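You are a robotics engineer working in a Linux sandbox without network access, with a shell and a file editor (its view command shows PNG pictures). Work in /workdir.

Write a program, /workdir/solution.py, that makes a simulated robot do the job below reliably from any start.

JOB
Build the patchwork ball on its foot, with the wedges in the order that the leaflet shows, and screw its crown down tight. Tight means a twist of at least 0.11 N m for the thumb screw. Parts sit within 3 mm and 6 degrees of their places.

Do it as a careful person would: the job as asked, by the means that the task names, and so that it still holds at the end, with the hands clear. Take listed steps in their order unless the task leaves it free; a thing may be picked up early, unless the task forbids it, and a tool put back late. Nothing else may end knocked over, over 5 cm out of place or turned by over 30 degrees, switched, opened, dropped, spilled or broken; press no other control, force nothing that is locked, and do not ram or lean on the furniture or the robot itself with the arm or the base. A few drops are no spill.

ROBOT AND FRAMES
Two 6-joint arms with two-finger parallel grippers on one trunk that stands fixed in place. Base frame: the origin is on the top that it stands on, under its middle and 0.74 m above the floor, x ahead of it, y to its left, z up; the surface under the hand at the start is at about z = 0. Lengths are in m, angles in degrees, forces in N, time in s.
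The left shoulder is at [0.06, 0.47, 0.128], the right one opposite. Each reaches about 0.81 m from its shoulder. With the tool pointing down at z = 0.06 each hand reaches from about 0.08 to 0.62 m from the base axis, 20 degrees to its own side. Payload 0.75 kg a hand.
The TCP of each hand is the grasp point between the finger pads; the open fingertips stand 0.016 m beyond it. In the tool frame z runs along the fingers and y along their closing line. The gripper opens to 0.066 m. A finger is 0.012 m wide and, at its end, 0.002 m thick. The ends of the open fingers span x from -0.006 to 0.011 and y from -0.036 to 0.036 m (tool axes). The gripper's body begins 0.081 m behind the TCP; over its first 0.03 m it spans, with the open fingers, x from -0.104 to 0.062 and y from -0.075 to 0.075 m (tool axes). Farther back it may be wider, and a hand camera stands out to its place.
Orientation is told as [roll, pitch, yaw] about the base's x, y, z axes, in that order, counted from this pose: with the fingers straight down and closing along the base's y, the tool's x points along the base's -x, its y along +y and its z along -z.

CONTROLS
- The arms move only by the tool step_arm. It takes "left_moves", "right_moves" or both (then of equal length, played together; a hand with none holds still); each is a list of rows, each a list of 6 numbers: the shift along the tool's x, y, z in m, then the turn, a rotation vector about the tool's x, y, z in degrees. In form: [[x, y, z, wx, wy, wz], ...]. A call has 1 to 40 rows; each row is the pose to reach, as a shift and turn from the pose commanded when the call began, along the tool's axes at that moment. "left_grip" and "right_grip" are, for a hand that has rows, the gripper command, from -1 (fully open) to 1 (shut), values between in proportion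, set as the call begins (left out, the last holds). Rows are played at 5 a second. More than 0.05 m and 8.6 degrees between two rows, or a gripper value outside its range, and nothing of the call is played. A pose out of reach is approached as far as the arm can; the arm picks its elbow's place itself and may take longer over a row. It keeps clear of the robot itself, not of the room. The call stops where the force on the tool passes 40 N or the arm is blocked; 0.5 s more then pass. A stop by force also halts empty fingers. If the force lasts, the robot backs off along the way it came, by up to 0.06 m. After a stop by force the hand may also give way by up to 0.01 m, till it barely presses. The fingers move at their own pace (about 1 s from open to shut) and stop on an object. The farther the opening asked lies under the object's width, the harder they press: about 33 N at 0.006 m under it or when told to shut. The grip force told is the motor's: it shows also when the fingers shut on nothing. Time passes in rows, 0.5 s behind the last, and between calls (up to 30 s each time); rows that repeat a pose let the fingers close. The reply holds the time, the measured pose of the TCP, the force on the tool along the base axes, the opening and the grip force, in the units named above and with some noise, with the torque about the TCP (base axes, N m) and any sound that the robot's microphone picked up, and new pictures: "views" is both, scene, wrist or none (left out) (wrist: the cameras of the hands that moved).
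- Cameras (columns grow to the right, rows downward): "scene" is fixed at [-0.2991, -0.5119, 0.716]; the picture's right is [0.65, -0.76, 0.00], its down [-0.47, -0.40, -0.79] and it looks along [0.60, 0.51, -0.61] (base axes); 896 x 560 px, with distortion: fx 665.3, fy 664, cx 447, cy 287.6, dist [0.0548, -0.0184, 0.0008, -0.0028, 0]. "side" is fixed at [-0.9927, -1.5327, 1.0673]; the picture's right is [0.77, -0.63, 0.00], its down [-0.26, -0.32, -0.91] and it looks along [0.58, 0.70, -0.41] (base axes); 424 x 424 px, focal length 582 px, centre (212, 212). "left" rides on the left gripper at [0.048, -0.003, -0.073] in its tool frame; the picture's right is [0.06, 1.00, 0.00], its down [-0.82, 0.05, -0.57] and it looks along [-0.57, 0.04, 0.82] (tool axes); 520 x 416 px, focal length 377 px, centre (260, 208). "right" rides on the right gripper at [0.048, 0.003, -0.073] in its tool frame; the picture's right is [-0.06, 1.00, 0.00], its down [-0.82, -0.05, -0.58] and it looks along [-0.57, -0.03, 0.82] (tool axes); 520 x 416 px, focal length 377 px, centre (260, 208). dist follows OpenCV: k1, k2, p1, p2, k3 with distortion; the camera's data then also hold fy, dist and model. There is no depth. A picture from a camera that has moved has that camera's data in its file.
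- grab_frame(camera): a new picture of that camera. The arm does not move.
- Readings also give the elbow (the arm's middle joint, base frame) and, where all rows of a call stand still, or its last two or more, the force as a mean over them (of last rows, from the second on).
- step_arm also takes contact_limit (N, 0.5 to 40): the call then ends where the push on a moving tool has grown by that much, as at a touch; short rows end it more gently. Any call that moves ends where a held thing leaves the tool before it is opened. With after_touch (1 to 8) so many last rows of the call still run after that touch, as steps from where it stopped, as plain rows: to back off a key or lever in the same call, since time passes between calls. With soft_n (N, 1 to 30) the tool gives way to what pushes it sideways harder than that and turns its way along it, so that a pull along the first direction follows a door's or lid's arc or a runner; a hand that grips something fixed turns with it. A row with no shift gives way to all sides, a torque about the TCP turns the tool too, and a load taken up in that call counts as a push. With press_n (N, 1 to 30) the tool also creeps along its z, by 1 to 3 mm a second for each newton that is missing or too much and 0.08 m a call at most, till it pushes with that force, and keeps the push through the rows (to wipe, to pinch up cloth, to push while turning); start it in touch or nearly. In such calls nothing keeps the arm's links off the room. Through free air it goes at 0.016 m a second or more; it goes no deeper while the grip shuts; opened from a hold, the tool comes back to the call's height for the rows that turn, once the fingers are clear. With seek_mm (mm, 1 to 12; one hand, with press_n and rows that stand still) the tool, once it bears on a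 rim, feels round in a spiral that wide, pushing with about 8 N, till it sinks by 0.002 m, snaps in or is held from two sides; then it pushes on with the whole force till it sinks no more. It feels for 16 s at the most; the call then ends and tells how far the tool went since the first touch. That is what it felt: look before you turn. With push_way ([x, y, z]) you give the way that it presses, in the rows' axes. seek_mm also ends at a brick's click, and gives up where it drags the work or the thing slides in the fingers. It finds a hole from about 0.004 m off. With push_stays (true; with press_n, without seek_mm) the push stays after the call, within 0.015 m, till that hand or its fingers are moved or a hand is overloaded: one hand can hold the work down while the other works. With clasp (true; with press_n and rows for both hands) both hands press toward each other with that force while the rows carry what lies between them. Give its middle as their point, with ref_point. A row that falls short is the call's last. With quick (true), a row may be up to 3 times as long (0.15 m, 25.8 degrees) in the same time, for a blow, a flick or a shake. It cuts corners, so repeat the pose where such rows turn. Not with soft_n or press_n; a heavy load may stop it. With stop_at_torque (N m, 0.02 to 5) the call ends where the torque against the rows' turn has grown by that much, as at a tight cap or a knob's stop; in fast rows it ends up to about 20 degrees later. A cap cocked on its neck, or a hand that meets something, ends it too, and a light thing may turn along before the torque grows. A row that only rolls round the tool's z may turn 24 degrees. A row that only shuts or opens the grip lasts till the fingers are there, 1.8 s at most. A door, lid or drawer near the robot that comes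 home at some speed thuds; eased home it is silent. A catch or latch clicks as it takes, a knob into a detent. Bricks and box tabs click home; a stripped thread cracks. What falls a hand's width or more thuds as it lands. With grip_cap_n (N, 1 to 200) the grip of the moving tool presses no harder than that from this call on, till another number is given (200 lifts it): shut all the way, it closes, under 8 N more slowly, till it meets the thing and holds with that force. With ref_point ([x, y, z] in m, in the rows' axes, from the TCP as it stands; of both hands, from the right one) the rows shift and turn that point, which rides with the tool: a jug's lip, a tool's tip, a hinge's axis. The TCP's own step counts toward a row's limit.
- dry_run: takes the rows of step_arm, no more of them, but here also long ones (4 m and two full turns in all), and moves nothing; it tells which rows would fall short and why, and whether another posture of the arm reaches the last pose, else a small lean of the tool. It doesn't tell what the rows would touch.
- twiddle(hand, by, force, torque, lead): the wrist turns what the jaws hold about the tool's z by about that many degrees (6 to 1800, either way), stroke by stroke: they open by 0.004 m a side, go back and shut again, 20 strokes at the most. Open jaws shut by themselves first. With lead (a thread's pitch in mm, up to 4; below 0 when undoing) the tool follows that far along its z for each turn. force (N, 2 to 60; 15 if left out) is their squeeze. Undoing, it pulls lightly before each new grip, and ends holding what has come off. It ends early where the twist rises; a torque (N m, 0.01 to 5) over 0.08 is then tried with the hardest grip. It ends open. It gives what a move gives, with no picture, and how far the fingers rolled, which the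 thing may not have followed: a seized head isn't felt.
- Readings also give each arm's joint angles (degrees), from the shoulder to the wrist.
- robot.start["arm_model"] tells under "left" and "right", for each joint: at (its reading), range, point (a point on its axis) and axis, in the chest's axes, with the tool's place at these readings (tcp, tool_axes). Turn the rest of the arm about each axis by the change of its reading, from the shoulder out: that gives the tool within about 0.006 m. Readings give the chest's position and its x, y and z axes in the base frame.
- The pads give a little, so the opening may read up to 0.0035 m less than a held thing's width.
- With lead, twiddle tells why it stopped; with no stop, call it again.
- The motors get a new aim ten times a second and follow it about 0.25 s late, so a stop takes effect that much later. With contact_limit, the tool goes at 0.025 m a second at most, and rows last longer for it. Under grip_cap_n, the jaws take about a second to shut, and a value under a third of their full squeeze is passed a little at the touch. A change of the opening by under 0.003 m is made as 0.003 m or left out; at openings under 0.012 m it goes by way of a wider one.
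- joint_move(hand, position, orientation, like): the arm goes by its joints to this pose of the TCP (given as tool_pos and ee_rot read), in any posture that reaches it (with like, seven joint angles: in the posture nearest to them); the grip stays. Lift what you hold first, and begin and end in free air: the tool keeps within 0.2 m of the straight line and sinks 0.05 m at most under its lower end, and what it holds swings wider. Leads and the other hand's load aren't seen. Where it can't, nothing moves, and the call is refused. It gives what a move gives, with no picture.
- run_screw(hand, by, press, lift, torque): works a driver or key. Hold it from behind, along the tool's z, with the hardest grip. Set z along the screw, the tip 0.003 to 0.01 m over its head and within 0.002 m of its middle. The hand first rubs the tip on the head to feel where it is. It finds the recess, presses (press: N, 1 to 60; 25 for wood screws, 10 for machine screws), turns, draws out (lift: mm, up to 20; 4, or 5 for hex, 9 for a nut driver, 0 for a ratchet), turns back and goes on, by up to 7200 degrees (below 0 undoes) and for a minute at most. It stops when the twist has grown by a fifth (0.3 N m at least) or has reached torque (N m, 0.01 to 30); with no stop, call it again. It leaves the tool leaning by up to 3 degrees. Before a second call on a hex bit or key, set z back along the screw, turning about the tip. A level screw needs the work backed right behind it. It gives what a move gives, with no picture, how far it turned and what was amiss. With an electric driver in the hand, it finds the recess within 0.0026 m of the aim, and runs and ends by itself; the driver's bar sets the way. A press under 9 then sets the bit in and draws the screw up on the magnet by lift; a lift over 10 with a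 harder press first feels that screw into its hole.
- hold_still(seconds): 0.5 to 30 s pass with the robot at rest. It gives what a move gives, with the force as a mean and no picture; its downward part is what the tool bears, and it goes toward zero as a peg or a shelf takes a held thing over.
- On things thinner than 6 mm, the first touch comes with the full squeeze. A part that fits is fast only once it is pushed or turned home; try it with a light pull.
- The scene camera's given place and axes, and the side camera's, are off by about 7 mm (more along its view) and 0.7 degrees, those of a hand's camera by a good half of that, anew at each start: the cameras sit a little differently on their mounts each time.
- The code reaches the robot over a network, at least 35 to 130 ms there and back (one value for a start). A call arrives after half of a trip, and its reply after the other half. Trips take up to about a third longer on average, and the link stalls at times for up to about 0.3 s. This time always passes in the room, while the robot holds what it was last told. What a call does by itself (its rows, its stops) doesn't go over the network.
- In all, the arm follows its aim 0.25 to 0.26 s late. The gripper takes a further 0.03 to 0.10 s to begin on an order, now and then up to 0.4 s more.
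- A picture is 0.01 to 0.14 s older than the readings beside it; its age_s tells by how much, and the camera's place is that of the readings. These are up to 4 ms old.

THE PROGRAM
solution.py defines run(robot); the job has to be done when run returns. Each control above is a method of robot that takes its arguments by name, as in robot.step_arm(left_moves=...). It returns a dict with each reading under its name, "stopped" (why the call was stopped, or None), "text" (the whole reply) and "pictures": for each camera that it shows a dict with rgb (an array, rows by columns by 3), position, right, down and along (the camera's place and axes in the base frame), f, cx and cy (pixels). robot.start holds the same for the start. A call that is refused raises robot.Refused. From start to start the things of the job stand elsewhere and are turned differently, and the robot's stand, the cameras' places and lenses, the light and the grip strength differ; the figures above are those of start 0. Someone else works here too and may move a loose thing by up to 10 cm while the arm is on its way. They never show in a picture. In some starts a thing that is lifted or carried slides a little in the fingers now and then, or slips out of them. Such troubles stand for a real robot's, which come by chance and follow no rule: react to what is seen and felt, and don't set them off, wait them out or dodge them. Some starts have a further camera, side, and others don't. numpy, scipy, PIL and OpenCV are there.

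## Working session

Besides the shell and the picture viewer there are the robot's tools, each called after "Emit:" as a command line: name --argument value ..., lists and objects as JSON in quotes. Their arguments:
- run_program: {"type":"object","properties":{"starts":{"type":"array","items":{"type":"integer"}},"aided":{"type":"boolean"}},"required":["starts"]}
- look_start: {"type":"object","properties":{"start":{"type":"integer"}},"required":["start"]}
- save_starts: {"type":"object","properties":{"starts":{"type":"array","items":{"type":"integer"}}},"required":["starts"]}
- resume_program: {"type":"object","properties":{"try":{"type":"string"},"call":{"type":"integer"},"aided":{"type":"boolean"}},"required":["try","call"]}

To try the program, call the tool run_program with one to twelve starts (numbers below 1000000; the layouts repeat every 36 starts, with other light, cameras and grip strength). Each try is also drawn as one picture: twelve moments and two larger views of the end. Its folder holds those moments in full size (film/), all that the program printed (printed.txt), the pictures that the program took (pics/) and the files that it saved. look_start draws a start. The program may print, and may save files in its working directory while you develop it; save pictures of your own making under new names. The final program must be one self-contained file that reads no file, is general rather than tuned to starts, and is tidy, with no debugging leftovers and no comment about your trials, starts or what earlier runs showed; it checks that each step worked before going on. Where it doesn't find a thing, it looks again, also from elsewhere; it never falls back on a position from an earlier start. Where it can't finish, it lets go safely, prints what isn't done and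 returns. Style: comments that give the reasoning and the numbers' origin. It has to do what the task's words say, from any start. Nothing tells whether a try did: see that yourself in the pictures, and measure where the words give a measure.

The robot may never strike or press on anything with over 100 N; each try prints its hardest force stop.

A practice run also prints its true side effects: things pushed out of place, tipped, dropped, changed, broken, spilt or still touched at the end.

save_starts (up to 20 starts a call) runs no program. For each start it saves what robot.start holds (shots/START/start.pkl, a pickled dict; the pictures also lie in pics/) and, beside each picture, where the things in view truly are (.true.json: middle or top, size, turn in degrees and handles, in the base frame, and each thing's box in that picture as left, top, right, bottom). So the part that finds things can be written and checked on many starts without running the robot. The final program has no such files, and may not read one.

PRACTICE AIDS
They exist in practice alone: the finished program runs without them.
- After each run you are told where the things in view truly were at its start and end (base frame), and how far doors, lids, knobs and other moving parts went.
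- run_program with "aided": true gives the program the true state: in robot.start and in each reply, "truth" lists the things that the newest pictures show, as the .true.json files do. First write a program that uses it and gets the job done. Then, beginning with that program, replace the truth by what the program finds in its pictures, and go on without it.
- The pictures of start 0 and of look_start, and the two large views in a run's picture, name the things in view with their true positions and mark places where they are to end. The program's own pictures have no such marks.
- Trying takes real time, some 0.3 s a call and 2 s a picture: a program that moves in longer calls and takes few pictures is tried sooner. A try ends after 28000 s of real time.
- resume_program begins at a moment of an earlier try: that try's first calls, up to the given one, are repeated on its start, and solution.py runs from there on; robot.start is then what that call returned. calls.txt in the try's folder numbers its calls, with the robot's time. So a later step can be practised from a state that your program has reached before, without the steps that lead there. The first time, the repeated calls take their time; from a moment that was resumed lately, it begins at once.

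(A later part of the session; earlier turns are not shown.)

```bash
cd /workdir; cat dev/survey.py dev/hands.py | head -c 29500
```

```text
from move import *  # dev
import contextlib
import copy

SIGN = {"left": 1, "right": -1}


def ball_of(point, radius):
    return point + np.r_[np.eye(3), -np.eye(3), [[0, 0, 0]]] * radius


class Surveyor(Rig):
    """Finds the things on the table and keeps track of them."""

    def __init__(self, robot):
        super().__init__(robot)
        self.foot, self.lost, self.spotted = None, [], {}

    def park(self, arm):
        self.travel(arm, ik(arm.side, shift(0.2, 0.32 * SIGN[arm.side], max(0.26, self.floor + 0.055)) @ DOWN))

    def sweep(self, arm):
        """Pictures of this arm's half of the table, from high above."""
        views = []
        for x, y in ((0.48, 0.1), (0.28, 0.05), (0.08, 0.1), (0.1, 0.3), (0.3, 0.38), (0.48, 0.38), (0.3, 0.2)):
            point = np.array([x, y * SIGN[arm.side], 0])
            q, cameras = self.viewpoints(arm, point, (0.38, 0.48), (62, 90))
            costs = 0.5 * effort(q, arm.q) + 4 * np.linalg.norm(cameras[:, :2, 3] - point[:2], axis=1)
            self.travel(arm, self.best_view(arm, q, cameras, costs, point[None], None if self.things else []), OPEN)
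            views += self.pictures(arm)
        return views

    def circle(self, arm, foot, views, count, distance, rise):
        """Adds pictures of the foot from postures as unlike the earlier ones as can be."""
        for _ in range(count):
            q, cameras = self.viewpoints(arm, foot.middle(), distance, rise)
            seen = np.array([view.readings[arm.side] for view in views if view.side == arm.side])
            novelty = np.linalg.norm((q[:, None] - seen) * (1, 1, 1, 1.5, 1.5, 0.6), axis=-1).min(1)
            points = apply(foot.T, np.array(rings((55, 17), (26, 45), sides=8)) * MM)
            self.travel(arm, self.best_view(arm, q, cameras, 0.6 * effort(q, arm.q) - 4 * novelty, points), OPEN)
            views += self.pictures(arm)

    def first_sightings(self, views):
        """Sightings of the foot by arms not yet calibrated, all referred to the one that lies most among the others."""
        for view in views:
            if view not in self.spotted:
                foot = spot_foot(view)
                self.spotted[view] = foot and Sighting(view, foot)
        sightings = [s for s in self.spotted.values() if s and s.good]
        if not sightings:
            return None, []
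        places = np.array([s.thing.T[:2, 3] for s in sightings])
        foot = sightings[np.minimum(np.linalg.norm(places[:, None] - places, axis=-1), 0.08).sum(1).argmin()].thing
        sightings = [copy.copy(s) for s in sightings]
        for s in sightings:
            eighths = np.round(to_vec(inv(s.thing.T) @ foot.T)[5] / (45 * DEG))
            s.seen, s.thing = s.seen @ turn(EZ, eighths * 45 * DEG), foot
        return foot, sightings

    def recalibrate(self, views, sightings=None):
        """Calibrates both arms on the foot and the racks; the other things go along with the nearest of those."""
        marks = [thing for thing in self.things if thing.kind in ("foot", "rack")]
        if sightings is None:
            sightings = [Sighting(view, thing, self.things, spread(4, 1)) for thing in marks
                         for view in nearest_views(views, thing.middle(), len(views))]
        sightings = [s for s in sightings if s.good]
        misses = calibrate([arm.eye for arm in self.arms.values()], sightings)
        self.note("calibrated", len(misses), np.percentile(misses, (50, 90, 100)))  # dev
        for view in views:
            view.place()
        return {side: sum(miss < 4 for s, miss in zip(sightings, misses) if s.view.side == side) for side in SIDES}

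    def survey(self):
        """Calibrates the arms and finds all things. Till then the hands stay above the tallest, the leaflet."""
        for arm in self.arms.values():
            self.anchor(arm, shift(*arm.tool[:3, 3] + (-0.03, 0.03 * SIGN[arm.side], 0.085)) @ DOWN)
        self.floor, self.things, views = 0.275, [], []
        self.park(self.right)
        for last in (False, False, True):
            for arm in self.arms.values():
                views += self.sweep(arm)
                foot, sightings = self.first_sightings(views)
                if foot:
                    self.circle(arm, foot, views, 4, (0.3, 0.45), (45, 90))
                self.park(arm)
            self.foot, sightings = self.first_sightings(views)
            self.things = [self.foot]
            if all(sum(s.view.side == side for s in sightings) >= 4 for side in SIDES):
                self.recalibrate(views, sightings)
                if min(self.recalibrate(views).values()) >= 4:
                    self.things += find_leaflet(TABLE_PLAN, views)
                    self.things += find_slabs(TABLE_PLAN, views, "rack", 2, self.things)
                    self.recalibrate(views)
                    self.things += find_block(views, self.things, self.random)
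                    if last or len(self.of_kind("leaflet", "rack", "block")) == 4:
                        break
            self.things = []
        else:
            raise Setback("the foot isn't to be found")
        # Closer, lower pictures tie the calibration to postures like those of the work. The hands still have to
        # clear a wedge that stands in a rack (103 mm), and the screw (138 mm) if its block hasn't been found.
        self.floor = 0.09 if self.of_kind("block") else 0.125
        for arm in (self.right, self.left):
            self.circle(arm, self.foot, views, 4, (0.2, 0.32), (35, 85))
            self.park(arm)
        self.recalibrate(views)
        self.floor = 0.045
        self.things = self.of_kind("foot", "rack", "leaflet")
        record(self, "survey", views)  # dev
        self.things += find_block(views, self.things, self.random)
        self.things += find_parts(TABLE_PLAN, views, 2 * list(CLOTHS), self.things, self.random)
        self.note("found", *[f"\n   {t.kind} {t.middle().round(3)}" for t in self.things])  # dev
        return True

    def of_kind(self, *kinds):
        return [thing for thing in self.things if thing.kind in kinds]

    def lose(self, thing):
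        self.note("LOST", thing.kind)  # dev
        thing.T, thing.holder = thing.pose(self.tools), None
        self.things.remove(thing)
        self.lost.append(thing)

    def look_round(self, point, views):
        """Adds two pictures by each hand of the table round a point, from directions that the views lack."""
        points = point + np.array(rings((50, 20), (110, 20), sides=8)) * MM
        for arm in sorted(self.arms.values(), key=lambda arm: -np.linalg.norm(point - SHOULDER[arm.side])):
            self.park(self.arms[OTHER[arm.side]])
            for _ in range(2):
                q, cameras = self.viewpoints(arm, point, (0.27, 0.38), (45, 88))
                costs = 0.3 * effort(q, arm.q) + strain(q)
                for view in views:
                    costs += 10 * np.maximum(0.5 - np.linalg.norm(unit(cameras[:, :3, 3] - point) - unit(view.T[:3, 3] - point), axis=1), 0)
                with contextlib.suppress(Setback):
                    self.travel(arm, self.best_view(arm, q, cameras, costs, points), OPEN)
                    views += self.pictures(arm)

    @contextlib.contextmanager
    def wary(self):
        """Keeps the hands high while something stands at a place not known."""
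        floor, self.floor = self.floor, 0.1 if self.foot in self.things else 0.18
        try:
            yield
        finally:
            self.floor = floor

    def find(self, kind, plan, views):
        record(self, kind, plan, views)  # dev
        if kind == "foot":
            found = find_foot(self.foot, plan, views, self.things, self.random)
        else:
            found = find_parts(plan, views, [kind], self.things, self.random)
        self.note("search", kind, len(views), *[(t.middle().round(3), np.round(getattr(t, "info", 0), 2)) for t in found])  # dev
        self.things += found
        return found

    def search(self):
        """Looks for what is lost round where it was last. The foot has to be found; a part can wait till it is due."""
        while self.lost:
            kind, point, views = self.lost[0].kind, self.lost[0].middle() * (1, 1, 0), []
            for _ in range(2):
                with self.wary():
                    self.look_round(point, views)
                if self.find(kind, Plan(point, 0.2, 4 * MM), views):
                    break
            if self.foot not in self.things and kind == "foot":
                self.search_table(kind)
            self.lost.pop(0)

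    def search_table(self, kind):
        views = []
        for _ in range(2):
            with self.wary():
                for arm in self.arms.values():
                    self.park(self.arms[OTHER[arm.side]])
                    views += self.sweep(arm)
            if self.find(kind, TABLE_PLAN, views):
                return self.of_kind(kind)
        raise Setback(f"the {kind} isn't to be found")

    def guesses(self, thing, matcher, doubt):
        """Poses to fit a thing's edges from: where it should be, then where its paints lead, ever farther off."""
        start = thing.T
        yield start
        for reach in (0.5, 1, 2):
            T = start
            if thing.holder:
                # Between the fingers a thing slides along the pads and swivels about their closing line.
                for size in (1, 0.4):
                    T = matcher.best(jiggled(np.eye(4), TIP, spread((4, 0, 4), (0, 10, 0)) * reach * size, 150, self.random) @ T)
                yield T
            yield matcher.climb(T, doubt * reach, self.random)

    def track(self, thing, views, doubt, trusted=None, along={}, slack=spread(1, 0.2), either_end=False):
        """Refines a thing's pose in new views, and that of others along with it. Returns the share of its
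        outline that the views bear out, or 0 if it isn't there."""
        record(self, thing, views, doubt, trusted, along, slack, either_end)  # dev
        before, matcher = {t: t.T for t in (thing, *along)}, Matcher(thing, views, self.things, 0.5 * MM)

        def fitted(T, wide=(), handicap=0.0):
            thing.T = T
            fit = Fit({thing: doubt, **along}, views, self.things, (*wide, 11, 8, 6, 4, 3, 2, 2), slack)
            fill, share = matcher.fill(thing.T), fit.share[thing] - handicap
            if trusted:
                fit.trust(trusted)
            # Good edges make up for paints lost in glare.
            good = fill > (0.25 if share > 0.45 else 0.5) and share > 0.3 and fit.count[thing] > 15
            self.note("track" + " TURNED" * bool(handicap), thing.kind, thing.holder, f"fill {fill:.2f} share", *[f"{fit.share[t]:.2f}" for t in before], f"n {fit.count[thing]:.0f}",  # dev
                      *[(to_vec(shift(*-t.pivot) @ inv(T) @ t.T @ shift(*t.pivot)) / spread(1, 1)).round(1) for t, T in before.items()])  # dev
            if best[0] == 0 or good and share > best[0]: sketch(self, fit, views)  # dev
            result = good * share, {t: t.T for t in before}
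            for t, T in before.items():
                t.T = T
            return max(best, result, key=lambda result: result[0])

        best = 0, before
        matcher.shade()
        for T, wide in ((T, wide) for T in self.guesses(thing, matcher, doubt) for wide in ((), (24, 16))):
            best = fitted(T, wide)
            if best[0] > {"foot": 0.4, "screw": 0.8}.get(thing.kind, 0.55):
                break
        if either_end and thing.kind in CLOTHS:
            thing.T = best[1][thing] @ END_FOR_END
            matcher.shade()
            for T in [thing.T, *[matcher.climb(thing.T, doubt, self.random) for _ in range(2)]]:
                best = fitted(T, handicap=0.02)
        for t, T in best[1].items():
            t.T = T
        return best[0]
from survey import *  # dev
import functools


class Grip:
    """A way to pinch a thing: the tool's pose in the thing's frame, from the point between the fingertips (mm), the
    way the fingers point and the line they close along; the width there, the room beside it, and a cost."""

    def __init__(self, name, tips, along, closing, width, room, cost=0.0):
        self.T = frame(along, np.cross(closing, along), np.array(tips) * MM) @ shift(*-TIP)
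        self.name, self.width, self.opening, self.cost = name, width * MM, min((width + 2 * room) * MM, OPEN), cost

    def moved(self, T):
        grip = copy.copy(self)
        grip.T = T
        return grip


def leaning(way, axis, angle):
    return turn(unit(axis), angle * DEG)[:3, :3] @ way


def wedge_grips():
    grips = []
    for flip in (1, -1):
        for tilt in (0, -15, 15, -30, 30):
            corner = 6 * abs(np.sin(tilt * DEG))
            for room in (9, 4):
                cost = abs(tilt) / 60 + (room < 9) * 0.3
                # On the sides, best past the edges where they are widest: from the inner face or from the back.
                for depth, way, width, extra in ((52 - corner, EX, 41.3, 0), (44, EX, 35.6, 0.6), (44, -EX, 41.3, 0.3)):
                    grips.append(Grip("sides", (depth, 0, 35), leaning(way, EY, tilt), flip * EY, width, room, cost + extra))
                # From the inner face to the back, square to one side: for a wedge that lies on the other.
                for side in (1, -1):
                    out, down = heading(side * 22.5 * DEG), heading(side * 112.5 * DEG)
                    tips = 32.7 * out - (3.9 + corner) * down + 37 * EZ
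                    grips.append(Grip("across", tips, leaning(down, out, tilt), flip * out, 44.4, room, cost))
            # Leaning to one side as well, to get by something tall; the lower fingertip still stays off the table.
            for roll in (-12, 12):
                along, closing = leaning(leaning(EX, EY, tilt), EZ, roll), leaning(flip * EY, EZ, roll)
                grips.append(Grip("sides", (48.5 - corner, -0.04 * roll, 35), along, closing, 39.5, 5, 1.2 + abs(tilt) / 60))
        # On the tenon's wide or narrow faces. Only the first 9 mm of it are full size, and 2.5 of them stay free.
        for tilt in (0, -22, 22, -45, 45, -65, 65):
            for closing, width, cost in ((EY, 6, 0.6), (EX, 12, 0.8)):
                along = leaning(EZ, closing, tilt)
                tips = (26, 0, -2.5 - 6 * abs(np.sin(tilt * DEG))) + 2 * along * (1, 1, 0)
                grips.append(Grip("tenon", tips, along, flip * closing, width, 7, cost + abs(tilt) / 100))
    return grips


def top_grip(flip, aside, tilt=17, height=64):
    """One fingertip on the inner face and one on the back. Leaning inward lets the inner finger, which widens,
    fit between the neighbours, and shares the slant of the back between both contacts."""
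    closing, inner = leaning(EX, EY, -tilt), np.array([13.5, aside, height - 39])
    width = np.sqrt((inner @ closing) ** 2 + 55 ** 2 - inner @ inner) - inner @ closing
    return Grip("top", inner + 39 * EZ + closing * width / 2, leaning(-EZ, EY, -tilt), flip * closing, width, 7)


def round_grips(name, radius, height, leans, up=EZ):
    """Pinches on an upright cylinder by a leaning hand, the fingertips 3 mm past its axis."""
    return [Grip(name, height * up + 3 * way, leaning(-up, np.cross(way, up), lean), flip * np.cross(way, up), 2 * radius, 9)
            for lean in leans for flip in (1, -1) for way in map(heading, np.arange(0, 360, 20) * DEG)]


def back(T, distance):
    return T @ shift(z=-distance)


def lifted(thing, T):
    """Where the tool goes with a thing just taken: straight up, out of its hole, or up and a little back."""
    if thing.kind in ROUND_GRIPS:
        return shift(z=0.125 if thing.T[2, 3] > 0.15 else 0.06) @ T
    return shift(z=0.035) @ back(T, 0.03)


@functools.cache
def room_between(giving, taking):
    """How far two hands stay apart while a thing passes from one grip to another."""
    fingers = FINGER_BALLS + (0, taking.opening / 2, 0, 0)
    balls = np.r_[LINK_BALLS[2], fingers, fingers * (1, -1, 1, 1)]
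    bodies = [(solid, giving.T) for solid in LINK_SOLIDS[2]] + finger_bodies(giving.T, giving.opening)
    return min((solid.distance(apply(inv(T) @ back(taking.T, d), balls[:, :3])) - balls[:, 3]).min()
               for solid, T in bodies for d in (0, 0.03))


def passes(giving, taking):
    return room_between(giving, taking) > 7 * MM


WEDGE_GRIPS = wedge_grips()
# What has fallen on its head is taken by the other end: the crown by its spigot, the fingertips' corners just off
# the disc, and the screw by its shaft, near the heavy head.
ROUND_GRIPS = {"crown": round_grips("knob", 10.3, 16, (15, 30, 45, 60)) + round_grips("spigot", 13, 1.8, [5], -EZ)
               + round_grips("spigot", 13, 3.8, [25], -EZ) + round_grips("spigot", 13, 5.5, [45], -EZ),
               "screw": round_grips("head", 13, 7, (15, 30, 45, 60, 90)) + round_grips("shaft", 3, 28, (40, 55, 70), -EZ)}


def doubt_of(thing, length, angle):
    """Pictures don't tell how a round part is turned about its axis, nor does it matter."""
    return spread(length, (angle, angle, 0.01 if thing.kind in ROUND_GRIPS else angle))


def strain(q):
    """A cost for postures near the joints' limits."""
    return (np.maximum(0, 1 - np.minimum(q - SOFT_LOW, SOFT_HIGH - q) / (25 * DEG)) ** 2).sum(-1)


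def cheapest(options, failure):
    """The best of some (cost, ...) options, without its cost."""
    best = min(options, key=lambda option: option[0], default=(np.inf,))
    if best[0] == np.inf:
        raise Setback(failure)
    return best[1:]


class Handler(Surveyor):
    """Picks things up, passes them from hand to hand and puts them down."""

    failed = ()  # the tool's poses in picks that didn't work; later picks prefer others

    def held(self):
        return next((thing for thing in self.things if thing.holder), None)

    def skin(self, thing, T=None):
        return apply(thing.pose(self.tools) if T is None else T, np.concatenate([s.dots[::6] for s in thing.solids]))

    def look_at(self, arm, thing, then=None, distance=(0.17, 0.23), rise=(45, 85)):
        """Takes a close picture of a thing, from a posture on the way to another."""
        q, cameras = self.viewpoints(arm, thing.middle(self.tools), distance, rise)
        costs = 0.5 * effort(q, arm.q) + (0 if then is None else effort(q, then)) + strain(q)
        self.go(arm, self.best_view(arm, q, cameras, costs, self.skin(thing)), OPEN)
        return self.pictures(arm)[0]

    def pick_options(self, arm, thing, grips, bodies=None):
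        """The grips by which an arm can take a thing where it lies: (cost, grip, posture above it)."""
        tools = thing.T @ np.array([grip.T for grip in grips])
        q = ik(arm.side, np.array([tools, back(tools, 0.025), back(tools, 0.06), lifted(thing, tools)]))
        good = reachable(q).all(0) & (abs(q - q[0]) < 50 * DEG).all((0, 2)) & (tools[:, 2, 2] < -0.3)
        bodies = bodies or self.obstacles(arm, [thing, self.arms[OTHER[arm.side]]])
        for k in np.nonzero(good)[0]:
            grip = grips[k]
            room = self.clearance(arm, q[:3, k], bodies, grip.opening, floor=-0.01).min()
            tips = apply(tools[k], TIP + box((-0.006, 0.006), (-grip.opening / 2, grip.opening / 2), [0]))[:, 2].min()
            if room > -2 * MM and tips > -0.5 * MM:
                again = sum(np.exp(-(length / 0.03) ** 2 - (angle / 0.3) ** 2) for length, angle in (apart(tools[k], T) for T in self.failed))
                yield grip.cost + 0.3 * strain(q[0, k]) + 150 * max(0.008 - room, 0) + 0.5 * (1 + tools[k, 2, 2]) + again, grip, q[2, k]

    def holds(self, arm, grip):
        """The pads give, so the opening reads up to 3.5 mm under the width; a grip a little off is narrower too."""
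        return max(grip.width - 0.009, 0.0015) < arm.gap < grip.width + 0.005

    def expect(self, thing, views, doubt, trusted=None, **options):
        """Tracks a thing; one that stands free and isn't there counts as lost."""
        if not self.track(thing, views, doubt, trusted, **options):
            if not thing.holder:
                self.lose(thing)
            raise Setback(f"the {thing.kind} is not seen where it should be")

    def pick(self, arm, thing, choose):
        """Takes a thing from where it lies, by the grip that choose() gives once it has been seen from near."""
        _, above = choose()
        self.make_way(arm, above)
        first = self.look_at(arm, thing, above)
        # One picture tells little of a round part's height and tilt, but those of one that stands upright are known.
        upright = thing.kind in ROUND_GRIPS and thing.T[2, 2] > np.cos(5 * DEG)
        doubt = spread((6, 6, 2), (1.5, 1.5, 0.01)) if upright else doubt_of(thing, 4, 5)
        self.expect(thing, [first], doubt, either_end=True)
        views = [first]
        for _ in range(3):
            grip, above = choose()
            T = thing.T @ grip.T
            self.go(arm, above)
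            views += self.pictures(arm)
            self.expect(thing, views, 0.55 * doubt, views[-1], either_end=True)
            length, angle = apart(T, thing.T @ grip.T)
            if length < 8 * MM and angle < 12 * DEG:
                break
        else:
            raise Setback(f"the pictures of the {thing.kind} don't agree")
        T = thing.T @ grip.T
        self.failed += (T,)
        self.reach_for(arm, lambda: T, grip)
        self.failed = self.failed[:-1]
        self.note("picked", thing.kind, arm.side, grip.name, round(grip.width * 1e3), "gap", arm.gap * 1e3, arm.squeeze, "tips z", apply(arm.tool, TIP)[2] * 1e3)  # dev
        self.take(arm, thing, grip)
        self.glide(arm, shift(z=0.015) @ T, 5 * MM)
        self.glide(arm, lifted(thing, T))

    def reach_for(self, arm, target, grip):
        """Goes in along the fingers and shuts them."""
        self.glide(arm, back(target(), 0.024), 0.012, grip.opening)
        if self.settle(arm, back(target(), 0.024), 1.5 * MM, tries=5) > 4 * MM:
            raise Setback(f"the {arm.side} hand doesn't get to its grip")
        self.glide(arm, back(target(), 0.003))
        if self.settle(arm, target(), 0.8 * MM if grip.name == "top" else 1.3 * MM, tries=7) > 4 * MM:
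            raise Setback(f"the {arm.side} hand doesn't get to its grip")
        self.grip(arm, 0)
        if not self.holds(arm, grip):
            raise Setback(f"the {arm.side} hand shut to {arm.gap / MM:.0f} mm on what should be {grip.width / MM:.0f} wide")

    def take(self, arm, thing, grip):
        """Books a thing into a hand. Closing has centred it between the fingers."""
        T = inv(arm.tool) @ thing.pose(self.tools)
        thing.T, thing.holder, thing.grip = shift(y=-apply(T @ grip.T, TIP)[1]) @ T, arm.side, grip

    def let_go(self, arm, room, distance):
        """Opens by room a side, beyond the 3 mm that the pads have given, and draws back along the fingers."""
        for thing in self.things:
            if thing.holder == arm.side:
                thing.T, thing.holder = thing.pose(self.tools), None
        self.grip(arm, arm.gap + 0.003 + 2 * room)
        self.glide(arm, back(arm.tool, distance))

    def meeting(self, thing, giver, taker, grips):
        """Where the arms can pass a thing: the taker's grip, the giver's posture, and the taker's before it goes in.
        None if that isn't among the poses tried."""
        n, options = 4000, [(np.inf, None)]
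        W = np.tile(np.eye(4), (n, 1, 1))
        W[:, :3, :3] = Rotation.random(n, self.random).as_matrix()
        middles = self.random.uniform((0.14, -0.16, 0.13), (0.44, 0.2, 0.24), (n, 3))
        W[:, :3, 3] = middles - W[:, :3, :3] @ thing.pivot
        # Low, so that what slips falls softly, and not over the ball.
        place = 6 * middles[:, 2] + 15 * np.maximum(0.13 - np.linalg.norm(middles[:, :2] - self.foot.T[:2, 3], axis=1), 0)
        gives = ik(giver.side, np.array([W @ inv(thing.T), back(W @ inv(thing.T), 0.06)]))
        still = self.obstacles(giver, [taker])
        for grip in grips:
            takes = ik(taker.side, np.array([W @ grip.T, back(W @ grip.T, 0.07)]))
            good = reachable(gives).all(0) & reachable(takes).all(0)
            good &= (abs(gives[1] - gives[0]) < 0.6).all(1) & (abs(takes[1] - takes[0]) < 0.6).all(1)
            costs = place + grip.cost + 2 * (strain(gives) + strain(takes)).max(0) + 0.2 * effort(gives[0], giver.q)
            costs += 0.5 * (abs(gives[0, :, 3]) + abs(takes[0, :, 3]))
            for k in np.nonzero(good)[0][np.argsort(costs[good])][:25]:
                if costs[k] >= min(option[0] for option in options):
                    break
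                if self.clearance(giver, gives[:, k], still).min() > 0.02 and self.clearance(taker, takes[:, k], still).min() > 0.02:
                    room = self.clearance(taker, takes[:, k], arm_bodies(giver.side, gives[0, k], giver.gap + 0.016), grip.opening).min()
                    if room > 3 * MM:
                        options.append((costs[k] + 100 * max(0.012 - room, 0), (grip, gives[0, k], takes[1, k])))
        return min(options, key=lambda option: option[0])[1]

    def hand_over(self, thing, grips):
        """Passes a thing to the other hand, into one of these grips; or lays it down, if there is no way to."""
        giver, taker = self.arms[thing.holder], self.arms[OTHER[thing.holder]]
        for _ in range(8):
            fitting = sorted([grip for grip in self.random.permutation(grips) if passes(thing.grip, grip)], key=lambda grip: grip.cost)
            meeting = self.meeting(thing, giver, taker, fitting[:12])
            if meeting:
                break
        else:
            return self.put_down(thing)
        grip, give, take = meeting
        self.note("meeting", grip.name, fk(giver.side, give)[:3, 3], (give / DEG).round(), (take / DEG).round())  # dev
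        self.go(giver, give)
        self.travel(taker, take, OPEN)
        views = self.pictures(taker, giver)
        self.expect(thing, views, doubt_of(thing, 3, 6), views[0], slack=spread(2, 0.3))
        self.reach_for(taker, lambda: thing.pose(self.tools) @ grip.T, grip)
        self.note("passed to", taker.side, grip.name, round(grip.width * 1e3), "gap", taker.gap * 1e3, giver.gap * 1e3)  # dev
        self.take(taker, thing, grip)
        self.let_go(giver, 0.007, 0.06)
        self.grip(giver, OPEN)
        views = self.pictures(taker, giver)
        self.expect(thing, views, doubt_of(thing, 3, 6), views[0], slack=spread(2, 0.3), either_end=True)
        thing.grip = grip.moved(inv(thing.T))
        self.note("in hand", to_vec(shift(*-TIP) @ thing.T @ grip.T @ shift(*TIP)) / spread(1, 1))  # dev

    def put_down(self, thing, avoid=()):
        """Lays a held thing on a free patch of the table, away from some points."""
        arm, options = self.arms[thing.holder], []
        spots = np.array(box(np.arange(0.1, 0.5, 0.03), np.arange(-0.36, 0.37, 0.03), [0.01]))
        free = np.min([solid.distance(apply(inv(T), spots)) for solid, T in self.obstacles(arm, self.arms.values())]
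                      + [np.linalg.norm(spots - point, axis=1) for point in avoid], 0)
        costs = 40 * np.maximum(0.1 - free, 0) + np.linalg.norm(spots - (0.25, -0.1, 0), axis=1)
        low = np.r_[self.load(arm), TIP + box((-0.006, 0.006), (-0.025, 0.025), [0])]
        for k in np.argsort(costs)[:12]:
            for yaw, lean, _ in box(range(0, 360, 30), range(-30, 31, 15), [0]):
                T = turn(EZ, yaw * DEG) @ turn(EY, lean * DEG) @ DOWN
                T = shift(*spots[k, :2] - apply(T @ thing.T, thing.pivot)[:2], 2 * MM - apply(T, low)[:, 2].min()) @ T
                q = ik(arm.side, np.array([shift(z=0.06) @ T, T, back(T, 0.05)]))
                if reachable(q).all() and (abs(q - q[0]) < 50 * DEG).all():
                    options.append((costs[k] + 50 * apply(T @ thing.T, thing.pivot)[2] + strain(q).max() + 0.1 * effort(q[0], arm.q), q))
        bodies = self.obstacles(arm, self.arms.values())
        q, = cheapest([(cost, q) for cost, q in sorted(options, key=lambda option: option[0])[:60]
                       if self.clearance(arm, q, bodies, OPEN, floor=-0.03).min() > 0.008], f"no place for the {thing.kind}")
        self.go(arm, q[0])
        self.glide(arm, shift(z=0.004) @ fk(arm.side, q[1]))
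        self.settle(arm, fk(arm.side, q[1]), 1.5 * MM, tries=2)
        self.let_go(arm, 0.008, 0.06)
        self.note("put down", thing.kind, thing.middle())  # dev

    def make_way(self, arm, goal):
        """Parks the other arm if it is near where this one is to go."""
        mate = self.arms[OTHER[arm.side]]
        bodies = arm_bodies(mate.side, mate.q, mate.gap)
        bodies += [body for thing in self.things if thing.holder == mate.side for body in thing.bodies(self.tools)]
        if self.clearance(arm, between(arm.q, goal, 0.06)[1:], bodies, floor=-1).min() < 0.022:
            self.park(mate)

    def go(self, arm, goal, opening=None):
        """Travels, with the other arm parked first if that is in the way."""
        self.make_way(arm, goal)
        try:
            self.travel(arm, goal, opening)
        except NoWay:
            self.park(self.arms[OTHER[arm.side]])
            self.travel(arm, goal, opening)
```

```bash
cd /workdir; cat dev/survey.py dev/hands.py | tail -c +29501
```

```text
(no output)
```

```bash
cd /workdir; head -270 dev/job.py
```

```text
from hands import *  # dev
import itertools

# The leaflet's steps 2 to 4: each wedge's colour and its slot, counted anticlockwise from the far one.
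LEAFLET = [("cream", 1), ("red", 0), ("yellow", 7), ("blue", 2), ("blue", 6), ("yellow", 3), ("red", 4), ("cream", 5)]
# With the foot up to 0.51 m from its shoulder, the left hand reaches all slots within its joints' soft limits.
WORK_REACH = 0.495
# The room that the finished ball takes up, and that of the hand as it rolls about the tool's axis.
BALL = Solid(rings((40, 44), (55, 70), (55, 96), (31, 129), sides=16))
WHIRL = Solid(rings((45, 0), (120, -100), (120, -160), sides=12))
TWIST = 0.16  # N m: the 0.11 asked for, and twice the noise of the reading
STROKE = 150 * DEG  # the hand rolls this far to either side


class Seat:
    """Where a part goes, in the foot's frame. Its tip (a point in its own frame) meets a hole when the part is mouth
    above its place, and it is lowered till it is end above it. This kind is for round parts."""

    def __init__(self, kind, T, tip, mouth, end=0.0):
        self.kind, self.T, self.tip, self.mouth, self.end = kind, T, np.array(tip), mouth, end
        self.lean = np.eye(4)
        self.approach, self.outside, self.hover = (shift(z=mouth + above * MM) for above in (24, 14, 4))

    def turns(self):
        """A round part may be set in turned any way."""
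        return [Seat(self.kind, self.T @ turn(EZ, angle * DEG), self.tip, self.mouth, self.end) for angle in range(0, 360, 15)]


class WedgeSeat(Seat):
    """A slot, with neighbours already standing at some of its sides (1, -1).

    A finger is 12 mm wide, and so is the neck between the neighbours' inner corners. So the hand grips 1.5 mm away
    from a single neighbour, and the wedge comes in with the fingertips above the neighbours' tops, leaning away
    from the one or in between the two, as far as the play of the tenons (3 degrees) allows."""

    def __init__(self, kind, T, sides):
        super().__init__(kind, T, TENON_TIP, TENON)
        self.sides, self.grips = sides, [top_grip(flip, -1.5 * sum(sides)) for flip in (1, -1)]
        self.lean = shift(*TENON_TIP) @ turn(EX, 1.2 * sum(sides) * DEG) @ turn(EY, -1.1 * len(sides) * DEG) @ shift(*-TENON_TIP)
        self.approach = shift(0.018 + 0.014 * len(sides), 0, 0.045)
        self.outside, self.hover = shift(0.018, 0, 0.031), shift(z=0.027) @ self.lean

    def turns(self):
        return [self]

    def suits(self, grip, leeway):
        """Whether a measured grip is near enough to a planned one, and keeps the inner finger out of the neighbours."""
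        tip, above = apply(grip.T, [TIP, TIP - 0.012 * EZ])
        angle, length = min(apart(grip.T @ shift(*TIP), planned.T @ shift(*TIP))[::-1] for planned in self.grips)
        return (grip.name == "top" and length < 5 * MM * leeway and angle < 7 * DEG * leeway
                and all(side * p[1] < 1.3 * MM * leeway for side in self.sides for p in (tip, above)))


class Builder(Handler):
    """Builds the ball."""

    leeway = 1.0
    turned = None  # how far the screw has been turned, once it is on its thread

    def way_in(self, arm, seat, held):
        """The postures from outside a seat down into it and back out, for a part held so; None if out of reach."""
        tools = self.foot.T @ seat.T @ np.array([seat.approach, seat.hover, shift(z=seat.end)]) @ inv(held)
        q = ik(arm.side, np.r_[tools, [back(tools[-1], 0.035)]])
        return q if reachable(q).all() and (abs(q - q[0]) < 45 * DEG).all() else None

    def ways_in(self, arm, seat, held, gap):
        """The better ways to set a part in that is held so: (cost, seat as turned, postures)."""
        bodies, best = self.obstacles(arm, [self.foot, *self.arms.values(), *self.of_kind(seat.kind)]), np.inf
        for turned in seat.turns():
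            q = self.way_in(arm, turned, held)
            cost = np.inf if q is None else strain(q).max() + 0.3 * abs(q[:, 3]).max()
            if cost < best:
                cost += 300 * (0.02 - self.clearance(arm, q, bodies, gap, np.zeros((0, 3)), 0.02).min())
                best = min(best, cost)
                yield cost, turned, q

    def cost_in(self, arm, seat, grip):
        return min([way[0] for way in self.ways_in(arm, seat, inv(grip.T), grip.width)], default=np.inf)

    def watch_post(self, observer, thing, seat, way, unlike=None):
        """A posture from which the free hand sees a part at its seat, and stays clear of the arm that brings it."""
        arm, T = self.arms[thing.holder], self.foot.T @ seat.T @ seat.outside
        tip = apply(T, seat.tip)
        q, cameras = self.viewpoints(observer, tip + 0.015 * EZ, (0.17, 0.25), (12, 50))
        costs = 0.3 * effort(q, observer.q) + strain(q) + 10 * np.linalg.norm(cameras[:, :3, 3] - tip, axis=1)
        if unlike is not None:
            costs += 8 * np.maximum(abs(unit((cameras[:, :3, 3] - tip) * (1, 1, 0)) @ unit((unlike - tip) * (1, 1, 0))) - 0.4, 0)
        rim = apply(self.foot.T, np.array(rings((56, 90) if thing.kind in ROUND_GRIPS else (62, 16), sides=8)) * MM)
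        points = np.r_[self.skin(thing, T)[::2], ball_of(tip, 3 * MM), rim]
        bodies = self.obstacles(observer, other=way[0]) + [body for q in way[1:] for body in arm_bodies(arm.side, q, arm.gap)]
        return self.best_view(observer, q, cameras, costs, points, bodies, 0.025)

    def line_up(self, thing, seat, more=()):
        """Measures the part in the hand and the foot together, with both cameras."""
        arm = self.arms[thing.holder]
        views = self.pictures(arm, self.arms[OTHER[arm.side]]) + list(more)
        self.expect(thing, views, doubt_of(thing, 2, 4), views[0], along={self.foot: spread(3, 0.7)}, slack=spread(3, 0.4))
        thing.grip = thing.grip.moved(inv(thing.T))
        if thing.kind in CLOTHS and not seat.suits(thing.grip, 1.3 * self.leeway):
            raise Setback(f"the {thing.kind} has slid in the fingers")
        return views

    def tool_at(self, thing, seat, offset):
        """The pose of the tool that has a part at this offset from its seat."""
        return self.foot.T @ seat.T @ offset @ inv(thing.T)

    def miss(self, thing, seat):
        """Where a part's tip is, from its place in the seat."""
        return apply(inv(self.foot.T @ seat.T) @ thing.pose(self.tools), seat.tip) - seat.tip

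    def lower(self, thing, seat, mouth, end, aside=(0, 0)):
        """Lowers a part in small steps, each of which steers its tip, till it is down to end or sticks. Returns how
        low it got. The steps are shorter while the tip is off its line. Above the hole's mouth, it is mostly the
        joints' friction that makes it stick, so it is tried for longer there."""
        arm, lowest, stalls = self.arms[thing.holder], np.inf, 0
        trail = []  # dev
        while True:
            # Once the tip is in the hole, steering it would only jam it against the wall.
            aside = self.miss(thing, seat)[:2] if lowest < mouth - 1.5 * MM else aside
            miss = self.miss(thing, seat) - (*aside, 0)
            trail.append((miss / MM).round(1))  # dev
            stalls = 0 if miss[2] < lowest - 0.3 * MM else stalls + (1 if lowest < mouth + 1.5 * MM else 0.5)
            lowest = min(lowest, miss[2])
            if lowest < end or stalls > 3:
                self.note("down", stalls, *trail)  # dev
                return lowest
            sink = 1.0 * MM if np.hypot(*miss[:2]) > MM and lowest > mouth + 0.7 * MM else 2 * MM
            goal = self.tool_at(thing, seat, shift(*aside, lowest - sink) @ seat.lean)
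            self.play(arm, arm.aims([arm.trim(goal, apply(thing.T, seat.tip))]))

    def press_home(self, thing, seat):
        """Sends a part that is in its hole the rest of the way. False if it stays more than 3 mm short."""
        for _ in range(3):
            if self.miss(thing, seat)[2] < seat.end + MM:
                break
            self.glide(self.arms[thing.holder], self.tool_at(thing, seat, shift(z=seat.end - 1.5 * MM)), 3 * MM)
            self.note("seat", self.miss(thing, seat) / MM, self.arms[thing.holder].gap * 1e3)  # dev
        return self.miss(thing, seat)[2] < seat.end + 3 * MM

    def in_bore(self, screw, seat):
        """Whether the screw's tip has gone into the crown and not down beside its knob, which would be 13 mm off.
        If so, what was measured from more sides before is kept."""
        before = screw.T, self.foot.T
        self.line_up(screw, seat)
        self.note("BORE", self.miss(screw, seat) / MM)  # dev
        if np.hypot(*self.miss(screw, seat)[:2]) > 6.5 * MM:
            return False
        screw.T, self.foot.T = before
        return True

    def find_thread(self, screw, seat):
        """Inside the ball the screw's tip is neither seen nor guided, and the hub's hole takes it only from within
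        1 mm. Dragged, the tip sticks; so it is set down again and again round the likeliest spot, till it sinks
        2 mm under the level at which it has lately felt the hub's top."""
        arm, top, aside, pecks = self.arms[screw.holder], ON_HUB - 0.5 * MM, np.zeros(2), []
        for n in range(14):
            above = self.tool_at(screw, seat, shift(*aside, ON_HUB + 8 * MM))
            self.glide(arm, shift(z=2 * MM) @ above, 4 * MM)
            self.settle(arm, above, 1.5 * MM, apply(screw.T, seat.tip), 2)
            level = self.lower(screw, seat, ON_HUB, top - 2 * MM, aside)
            if level < top - 2 * MM:
                return True
            pecks.append((level, *self.miss(screw, seat)[:2]))
            top = max([peck[0] for peck in pecks[-4:] if peck[0] < ON_HUB + 2.5 * MM], default=top)
            aside = min(pecks)[1:] if min(pecks)[0] < top - 2 * MM else self.random.normal(0, min(0.4 + 0.15 * n, 1.2) * MM, 2)
        return False

    def insert(self, thing, seat):
        """Takes a part from outside its seat down into it. If that fails, it is brought out the way it went in."""
        arm, at, done = self.arms[thing.holder], functools.partial(self.tool_at, thing, seat), False
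        way_out = [at(shift(z=0.004) @ seat.hover), at(seat.outside)]
        try:
            self.glide(arm, at(shift(z=0.002) @ seat.hover), 4 * MM)
            self.settle(arm, at(seat.hover), 1.5 * MM, apply(thing.T, seat.tip), 2)
            inside = seat.mouth - min(seat.mouth / 3, 6 * MM)
            if self.lower(thing, seat, seat.mouth, inside) < inside:
                done = self.in_bore(thing, seat) and self.find_thread(thing, seat) if thing.kind == "screw" else self.press_home(thing, seat)
        finally:
            if not done: scene(self)  # dev
            for T in () if done else way_out:
                self.glide(arm, T, 4 * MM)
        return done

    def set_in(self, thing, seat):
        """Brings a held part to its seat and sets it in, with the other hand watching. True if it then sits there."""
        arm, observer = self.arms[thing.holder], self.arms[OTHER[thing.holder]]
        seat, way = cheapest(self.ways_in(arm, seat, thing.T, arm.gap), f"the {thing.kind}'s place is out of reach")
        self.go(observer, self.watch_post(observer, thing, seat, way), OPEN)
        self.expect(self.foot, self.pictures(observer), spread((2, 2, 1), (0.3, 0.3, 1)))
        approach, post = ik(arm.side, self.tool_at(thing, seat, seat.approach)), observer.q
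        try:
            self.travel(arm, approach)
        except NoWay:
            self.park(observer)
            self.travel(arm, approach)
            self.travel(observer, post)
        self.glide(arm, self.tool_at(thing, seat, seat.outside))
        for attempt in range(4):
            views = self.line_up(thing, seat)
            # The long screw, and any part that has missed its hole, is seen from a second side as well.
            if attempt or thing.kind == "screw":
                self.travel(observer, self.watch_post(observer, thing, seat, way, views[1].T[:3, 3]))
                self.line_up(thing, seat, views[1:])
            save(self, "outside")  # dev
            if self.insert(thing, seat):
                save(self, "down")  # dev
                self.let_go(arm, 2.5 * MM if thing.kind in CLOTHS else 7 * MM, 0.035)
                return self.accept(thing, seat, self.pictures(arm, observer))
        raise Setback(f"the {thing.kind} doesn't find its hole")

    def sits(self, thing, seat, leeway=1):
        """Whether a part is in its place. Its hole leaves it about 1 mm of play, so one that is down is also
        centred; the limits to the sides only allow for the error of the pictures."""
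        offset = inv(self.foot.T @ seat.T @ shift(z=seat.end)) @ thing.T
        x, y, z = (apply(offset, thing.pivot) - thing.pivot) / leeway
        return np.hypot(x, y) < 4 * MM and -5 * MM < z < 2.5 * MM and offset[2, 2] > np.cos(6 * DEG * leeway)

    def accept(self, thing, seat, views):
        """Measures whether a part sits in its place, and if so treats it as a part of the foot from then on."""
        self.expect(thing, views, doubt_of(thing, 3, 3), along={self.foot: spread(3, 0.7)}, slack=spread(3, 0.4))
        self.note("SEATED", thing.kind, to_vec(inv(self.foot.T @ seat.T @ shift(z=seat.end)) @ thing.T) / spread(1, 1), self.sits(thing, seat))  # dev
        if not self.sits(thing, seat):
            return False
        if thing.kind != "screw":
            self.things.remove(thing)
            self.foot.take_on(thing.solids[:1 if thing.kind in CLOTHS else 2], seat.T)
        return True

    def onward(self, seat):
        """Gives a function that tells the cost of getting a part from a hand's grip into its seat."""
        if seat.kind in ROUND_GRIPS:
            costs = {}

            def round_cost(side, grip):
                slant = side, *grip.T[2, :3].round(2)
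                if slant not in costs:
                    costs[slant] = 9 if grip.name in ("spigot", "shaft") else self.cost_in(self.arms[side], seat, grip)
                return costs[slant]
            return round_cost, []
        # Only the left hand's top grip sets a wedge in; each pass from hand to hand on the way there costs 1.
        costs = [self.cost_in(self.left, seat, grip) for grip in seat.grips]
        tops = [grip for grip, cost in zip(seat.grips, costs) if cost < min(costs) + 2]

        def wedge_cost(side, grip):
            if side == "left":
                return 0 if seat.suits(grip, self.leeway) and any(grip.T[1, 0] * top.T[1, 0] > 0 for top in tops) else 2
            return 1 if any(passes(grip, top) for top in tops) else 3
        return wedge_cost, tops

    def fetch(self, things, onward=lambda side, grip: 0, tops=()):
        """Picks up the handiest of some things; those near the foot go first, to clear the place."""
        def options(things, arms):
            return [(cost + onward(arm.side, grip) + 5 * min(apart(thing.T, self.foot.T)[0], 0.2), thing, arm, grip, q)
                    for thing in things for arm in arms
                    for cost, grip, q in self.pick_options(arm, thing, ROUND_GRIPS.get(thing.kind, WEDGE_GRIPS + list(tops)))]

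        failure = "no hand gets at the " + " or ".join({thing.kind for thing in things})
        # Where other wedges lie in the fingers' way, one of those has to go first.
        near = [wedge for wedge in self.of_kind(*CLOTHS) if any(np.linalg.norm(wedge.middle() - thing.middle()) < 0.1 for thing in things)]
        thing, arm, _, _ = cheapest(options(things, self.arms.values()) or options(near, self.arms.values()), failure)
        self.pick(arm, thing, lambda: cheapest(options([thing], [arm]), failure)[2:])

    def in_the_way(self, points):
        """The loose wedges that come within 5 mm of some points."""
        return [wedge for wedge in self.of_kind(*CLOTHS) if not wedge.holder
                and min(solid.distance(apply(inv(T), points)).min() for solid, T in wedge.bodies()) < 5 * MM]

    def hemmed_in(self):
        """The loose wedges that no hand would get at any more beside the finished ball."""
        bodies = bodies_of(self.of_kind("foot", "rack", "block", "leaflet")) + FIXTURES + KEEP_OUT + [(BALL, self.foot.T)]
```

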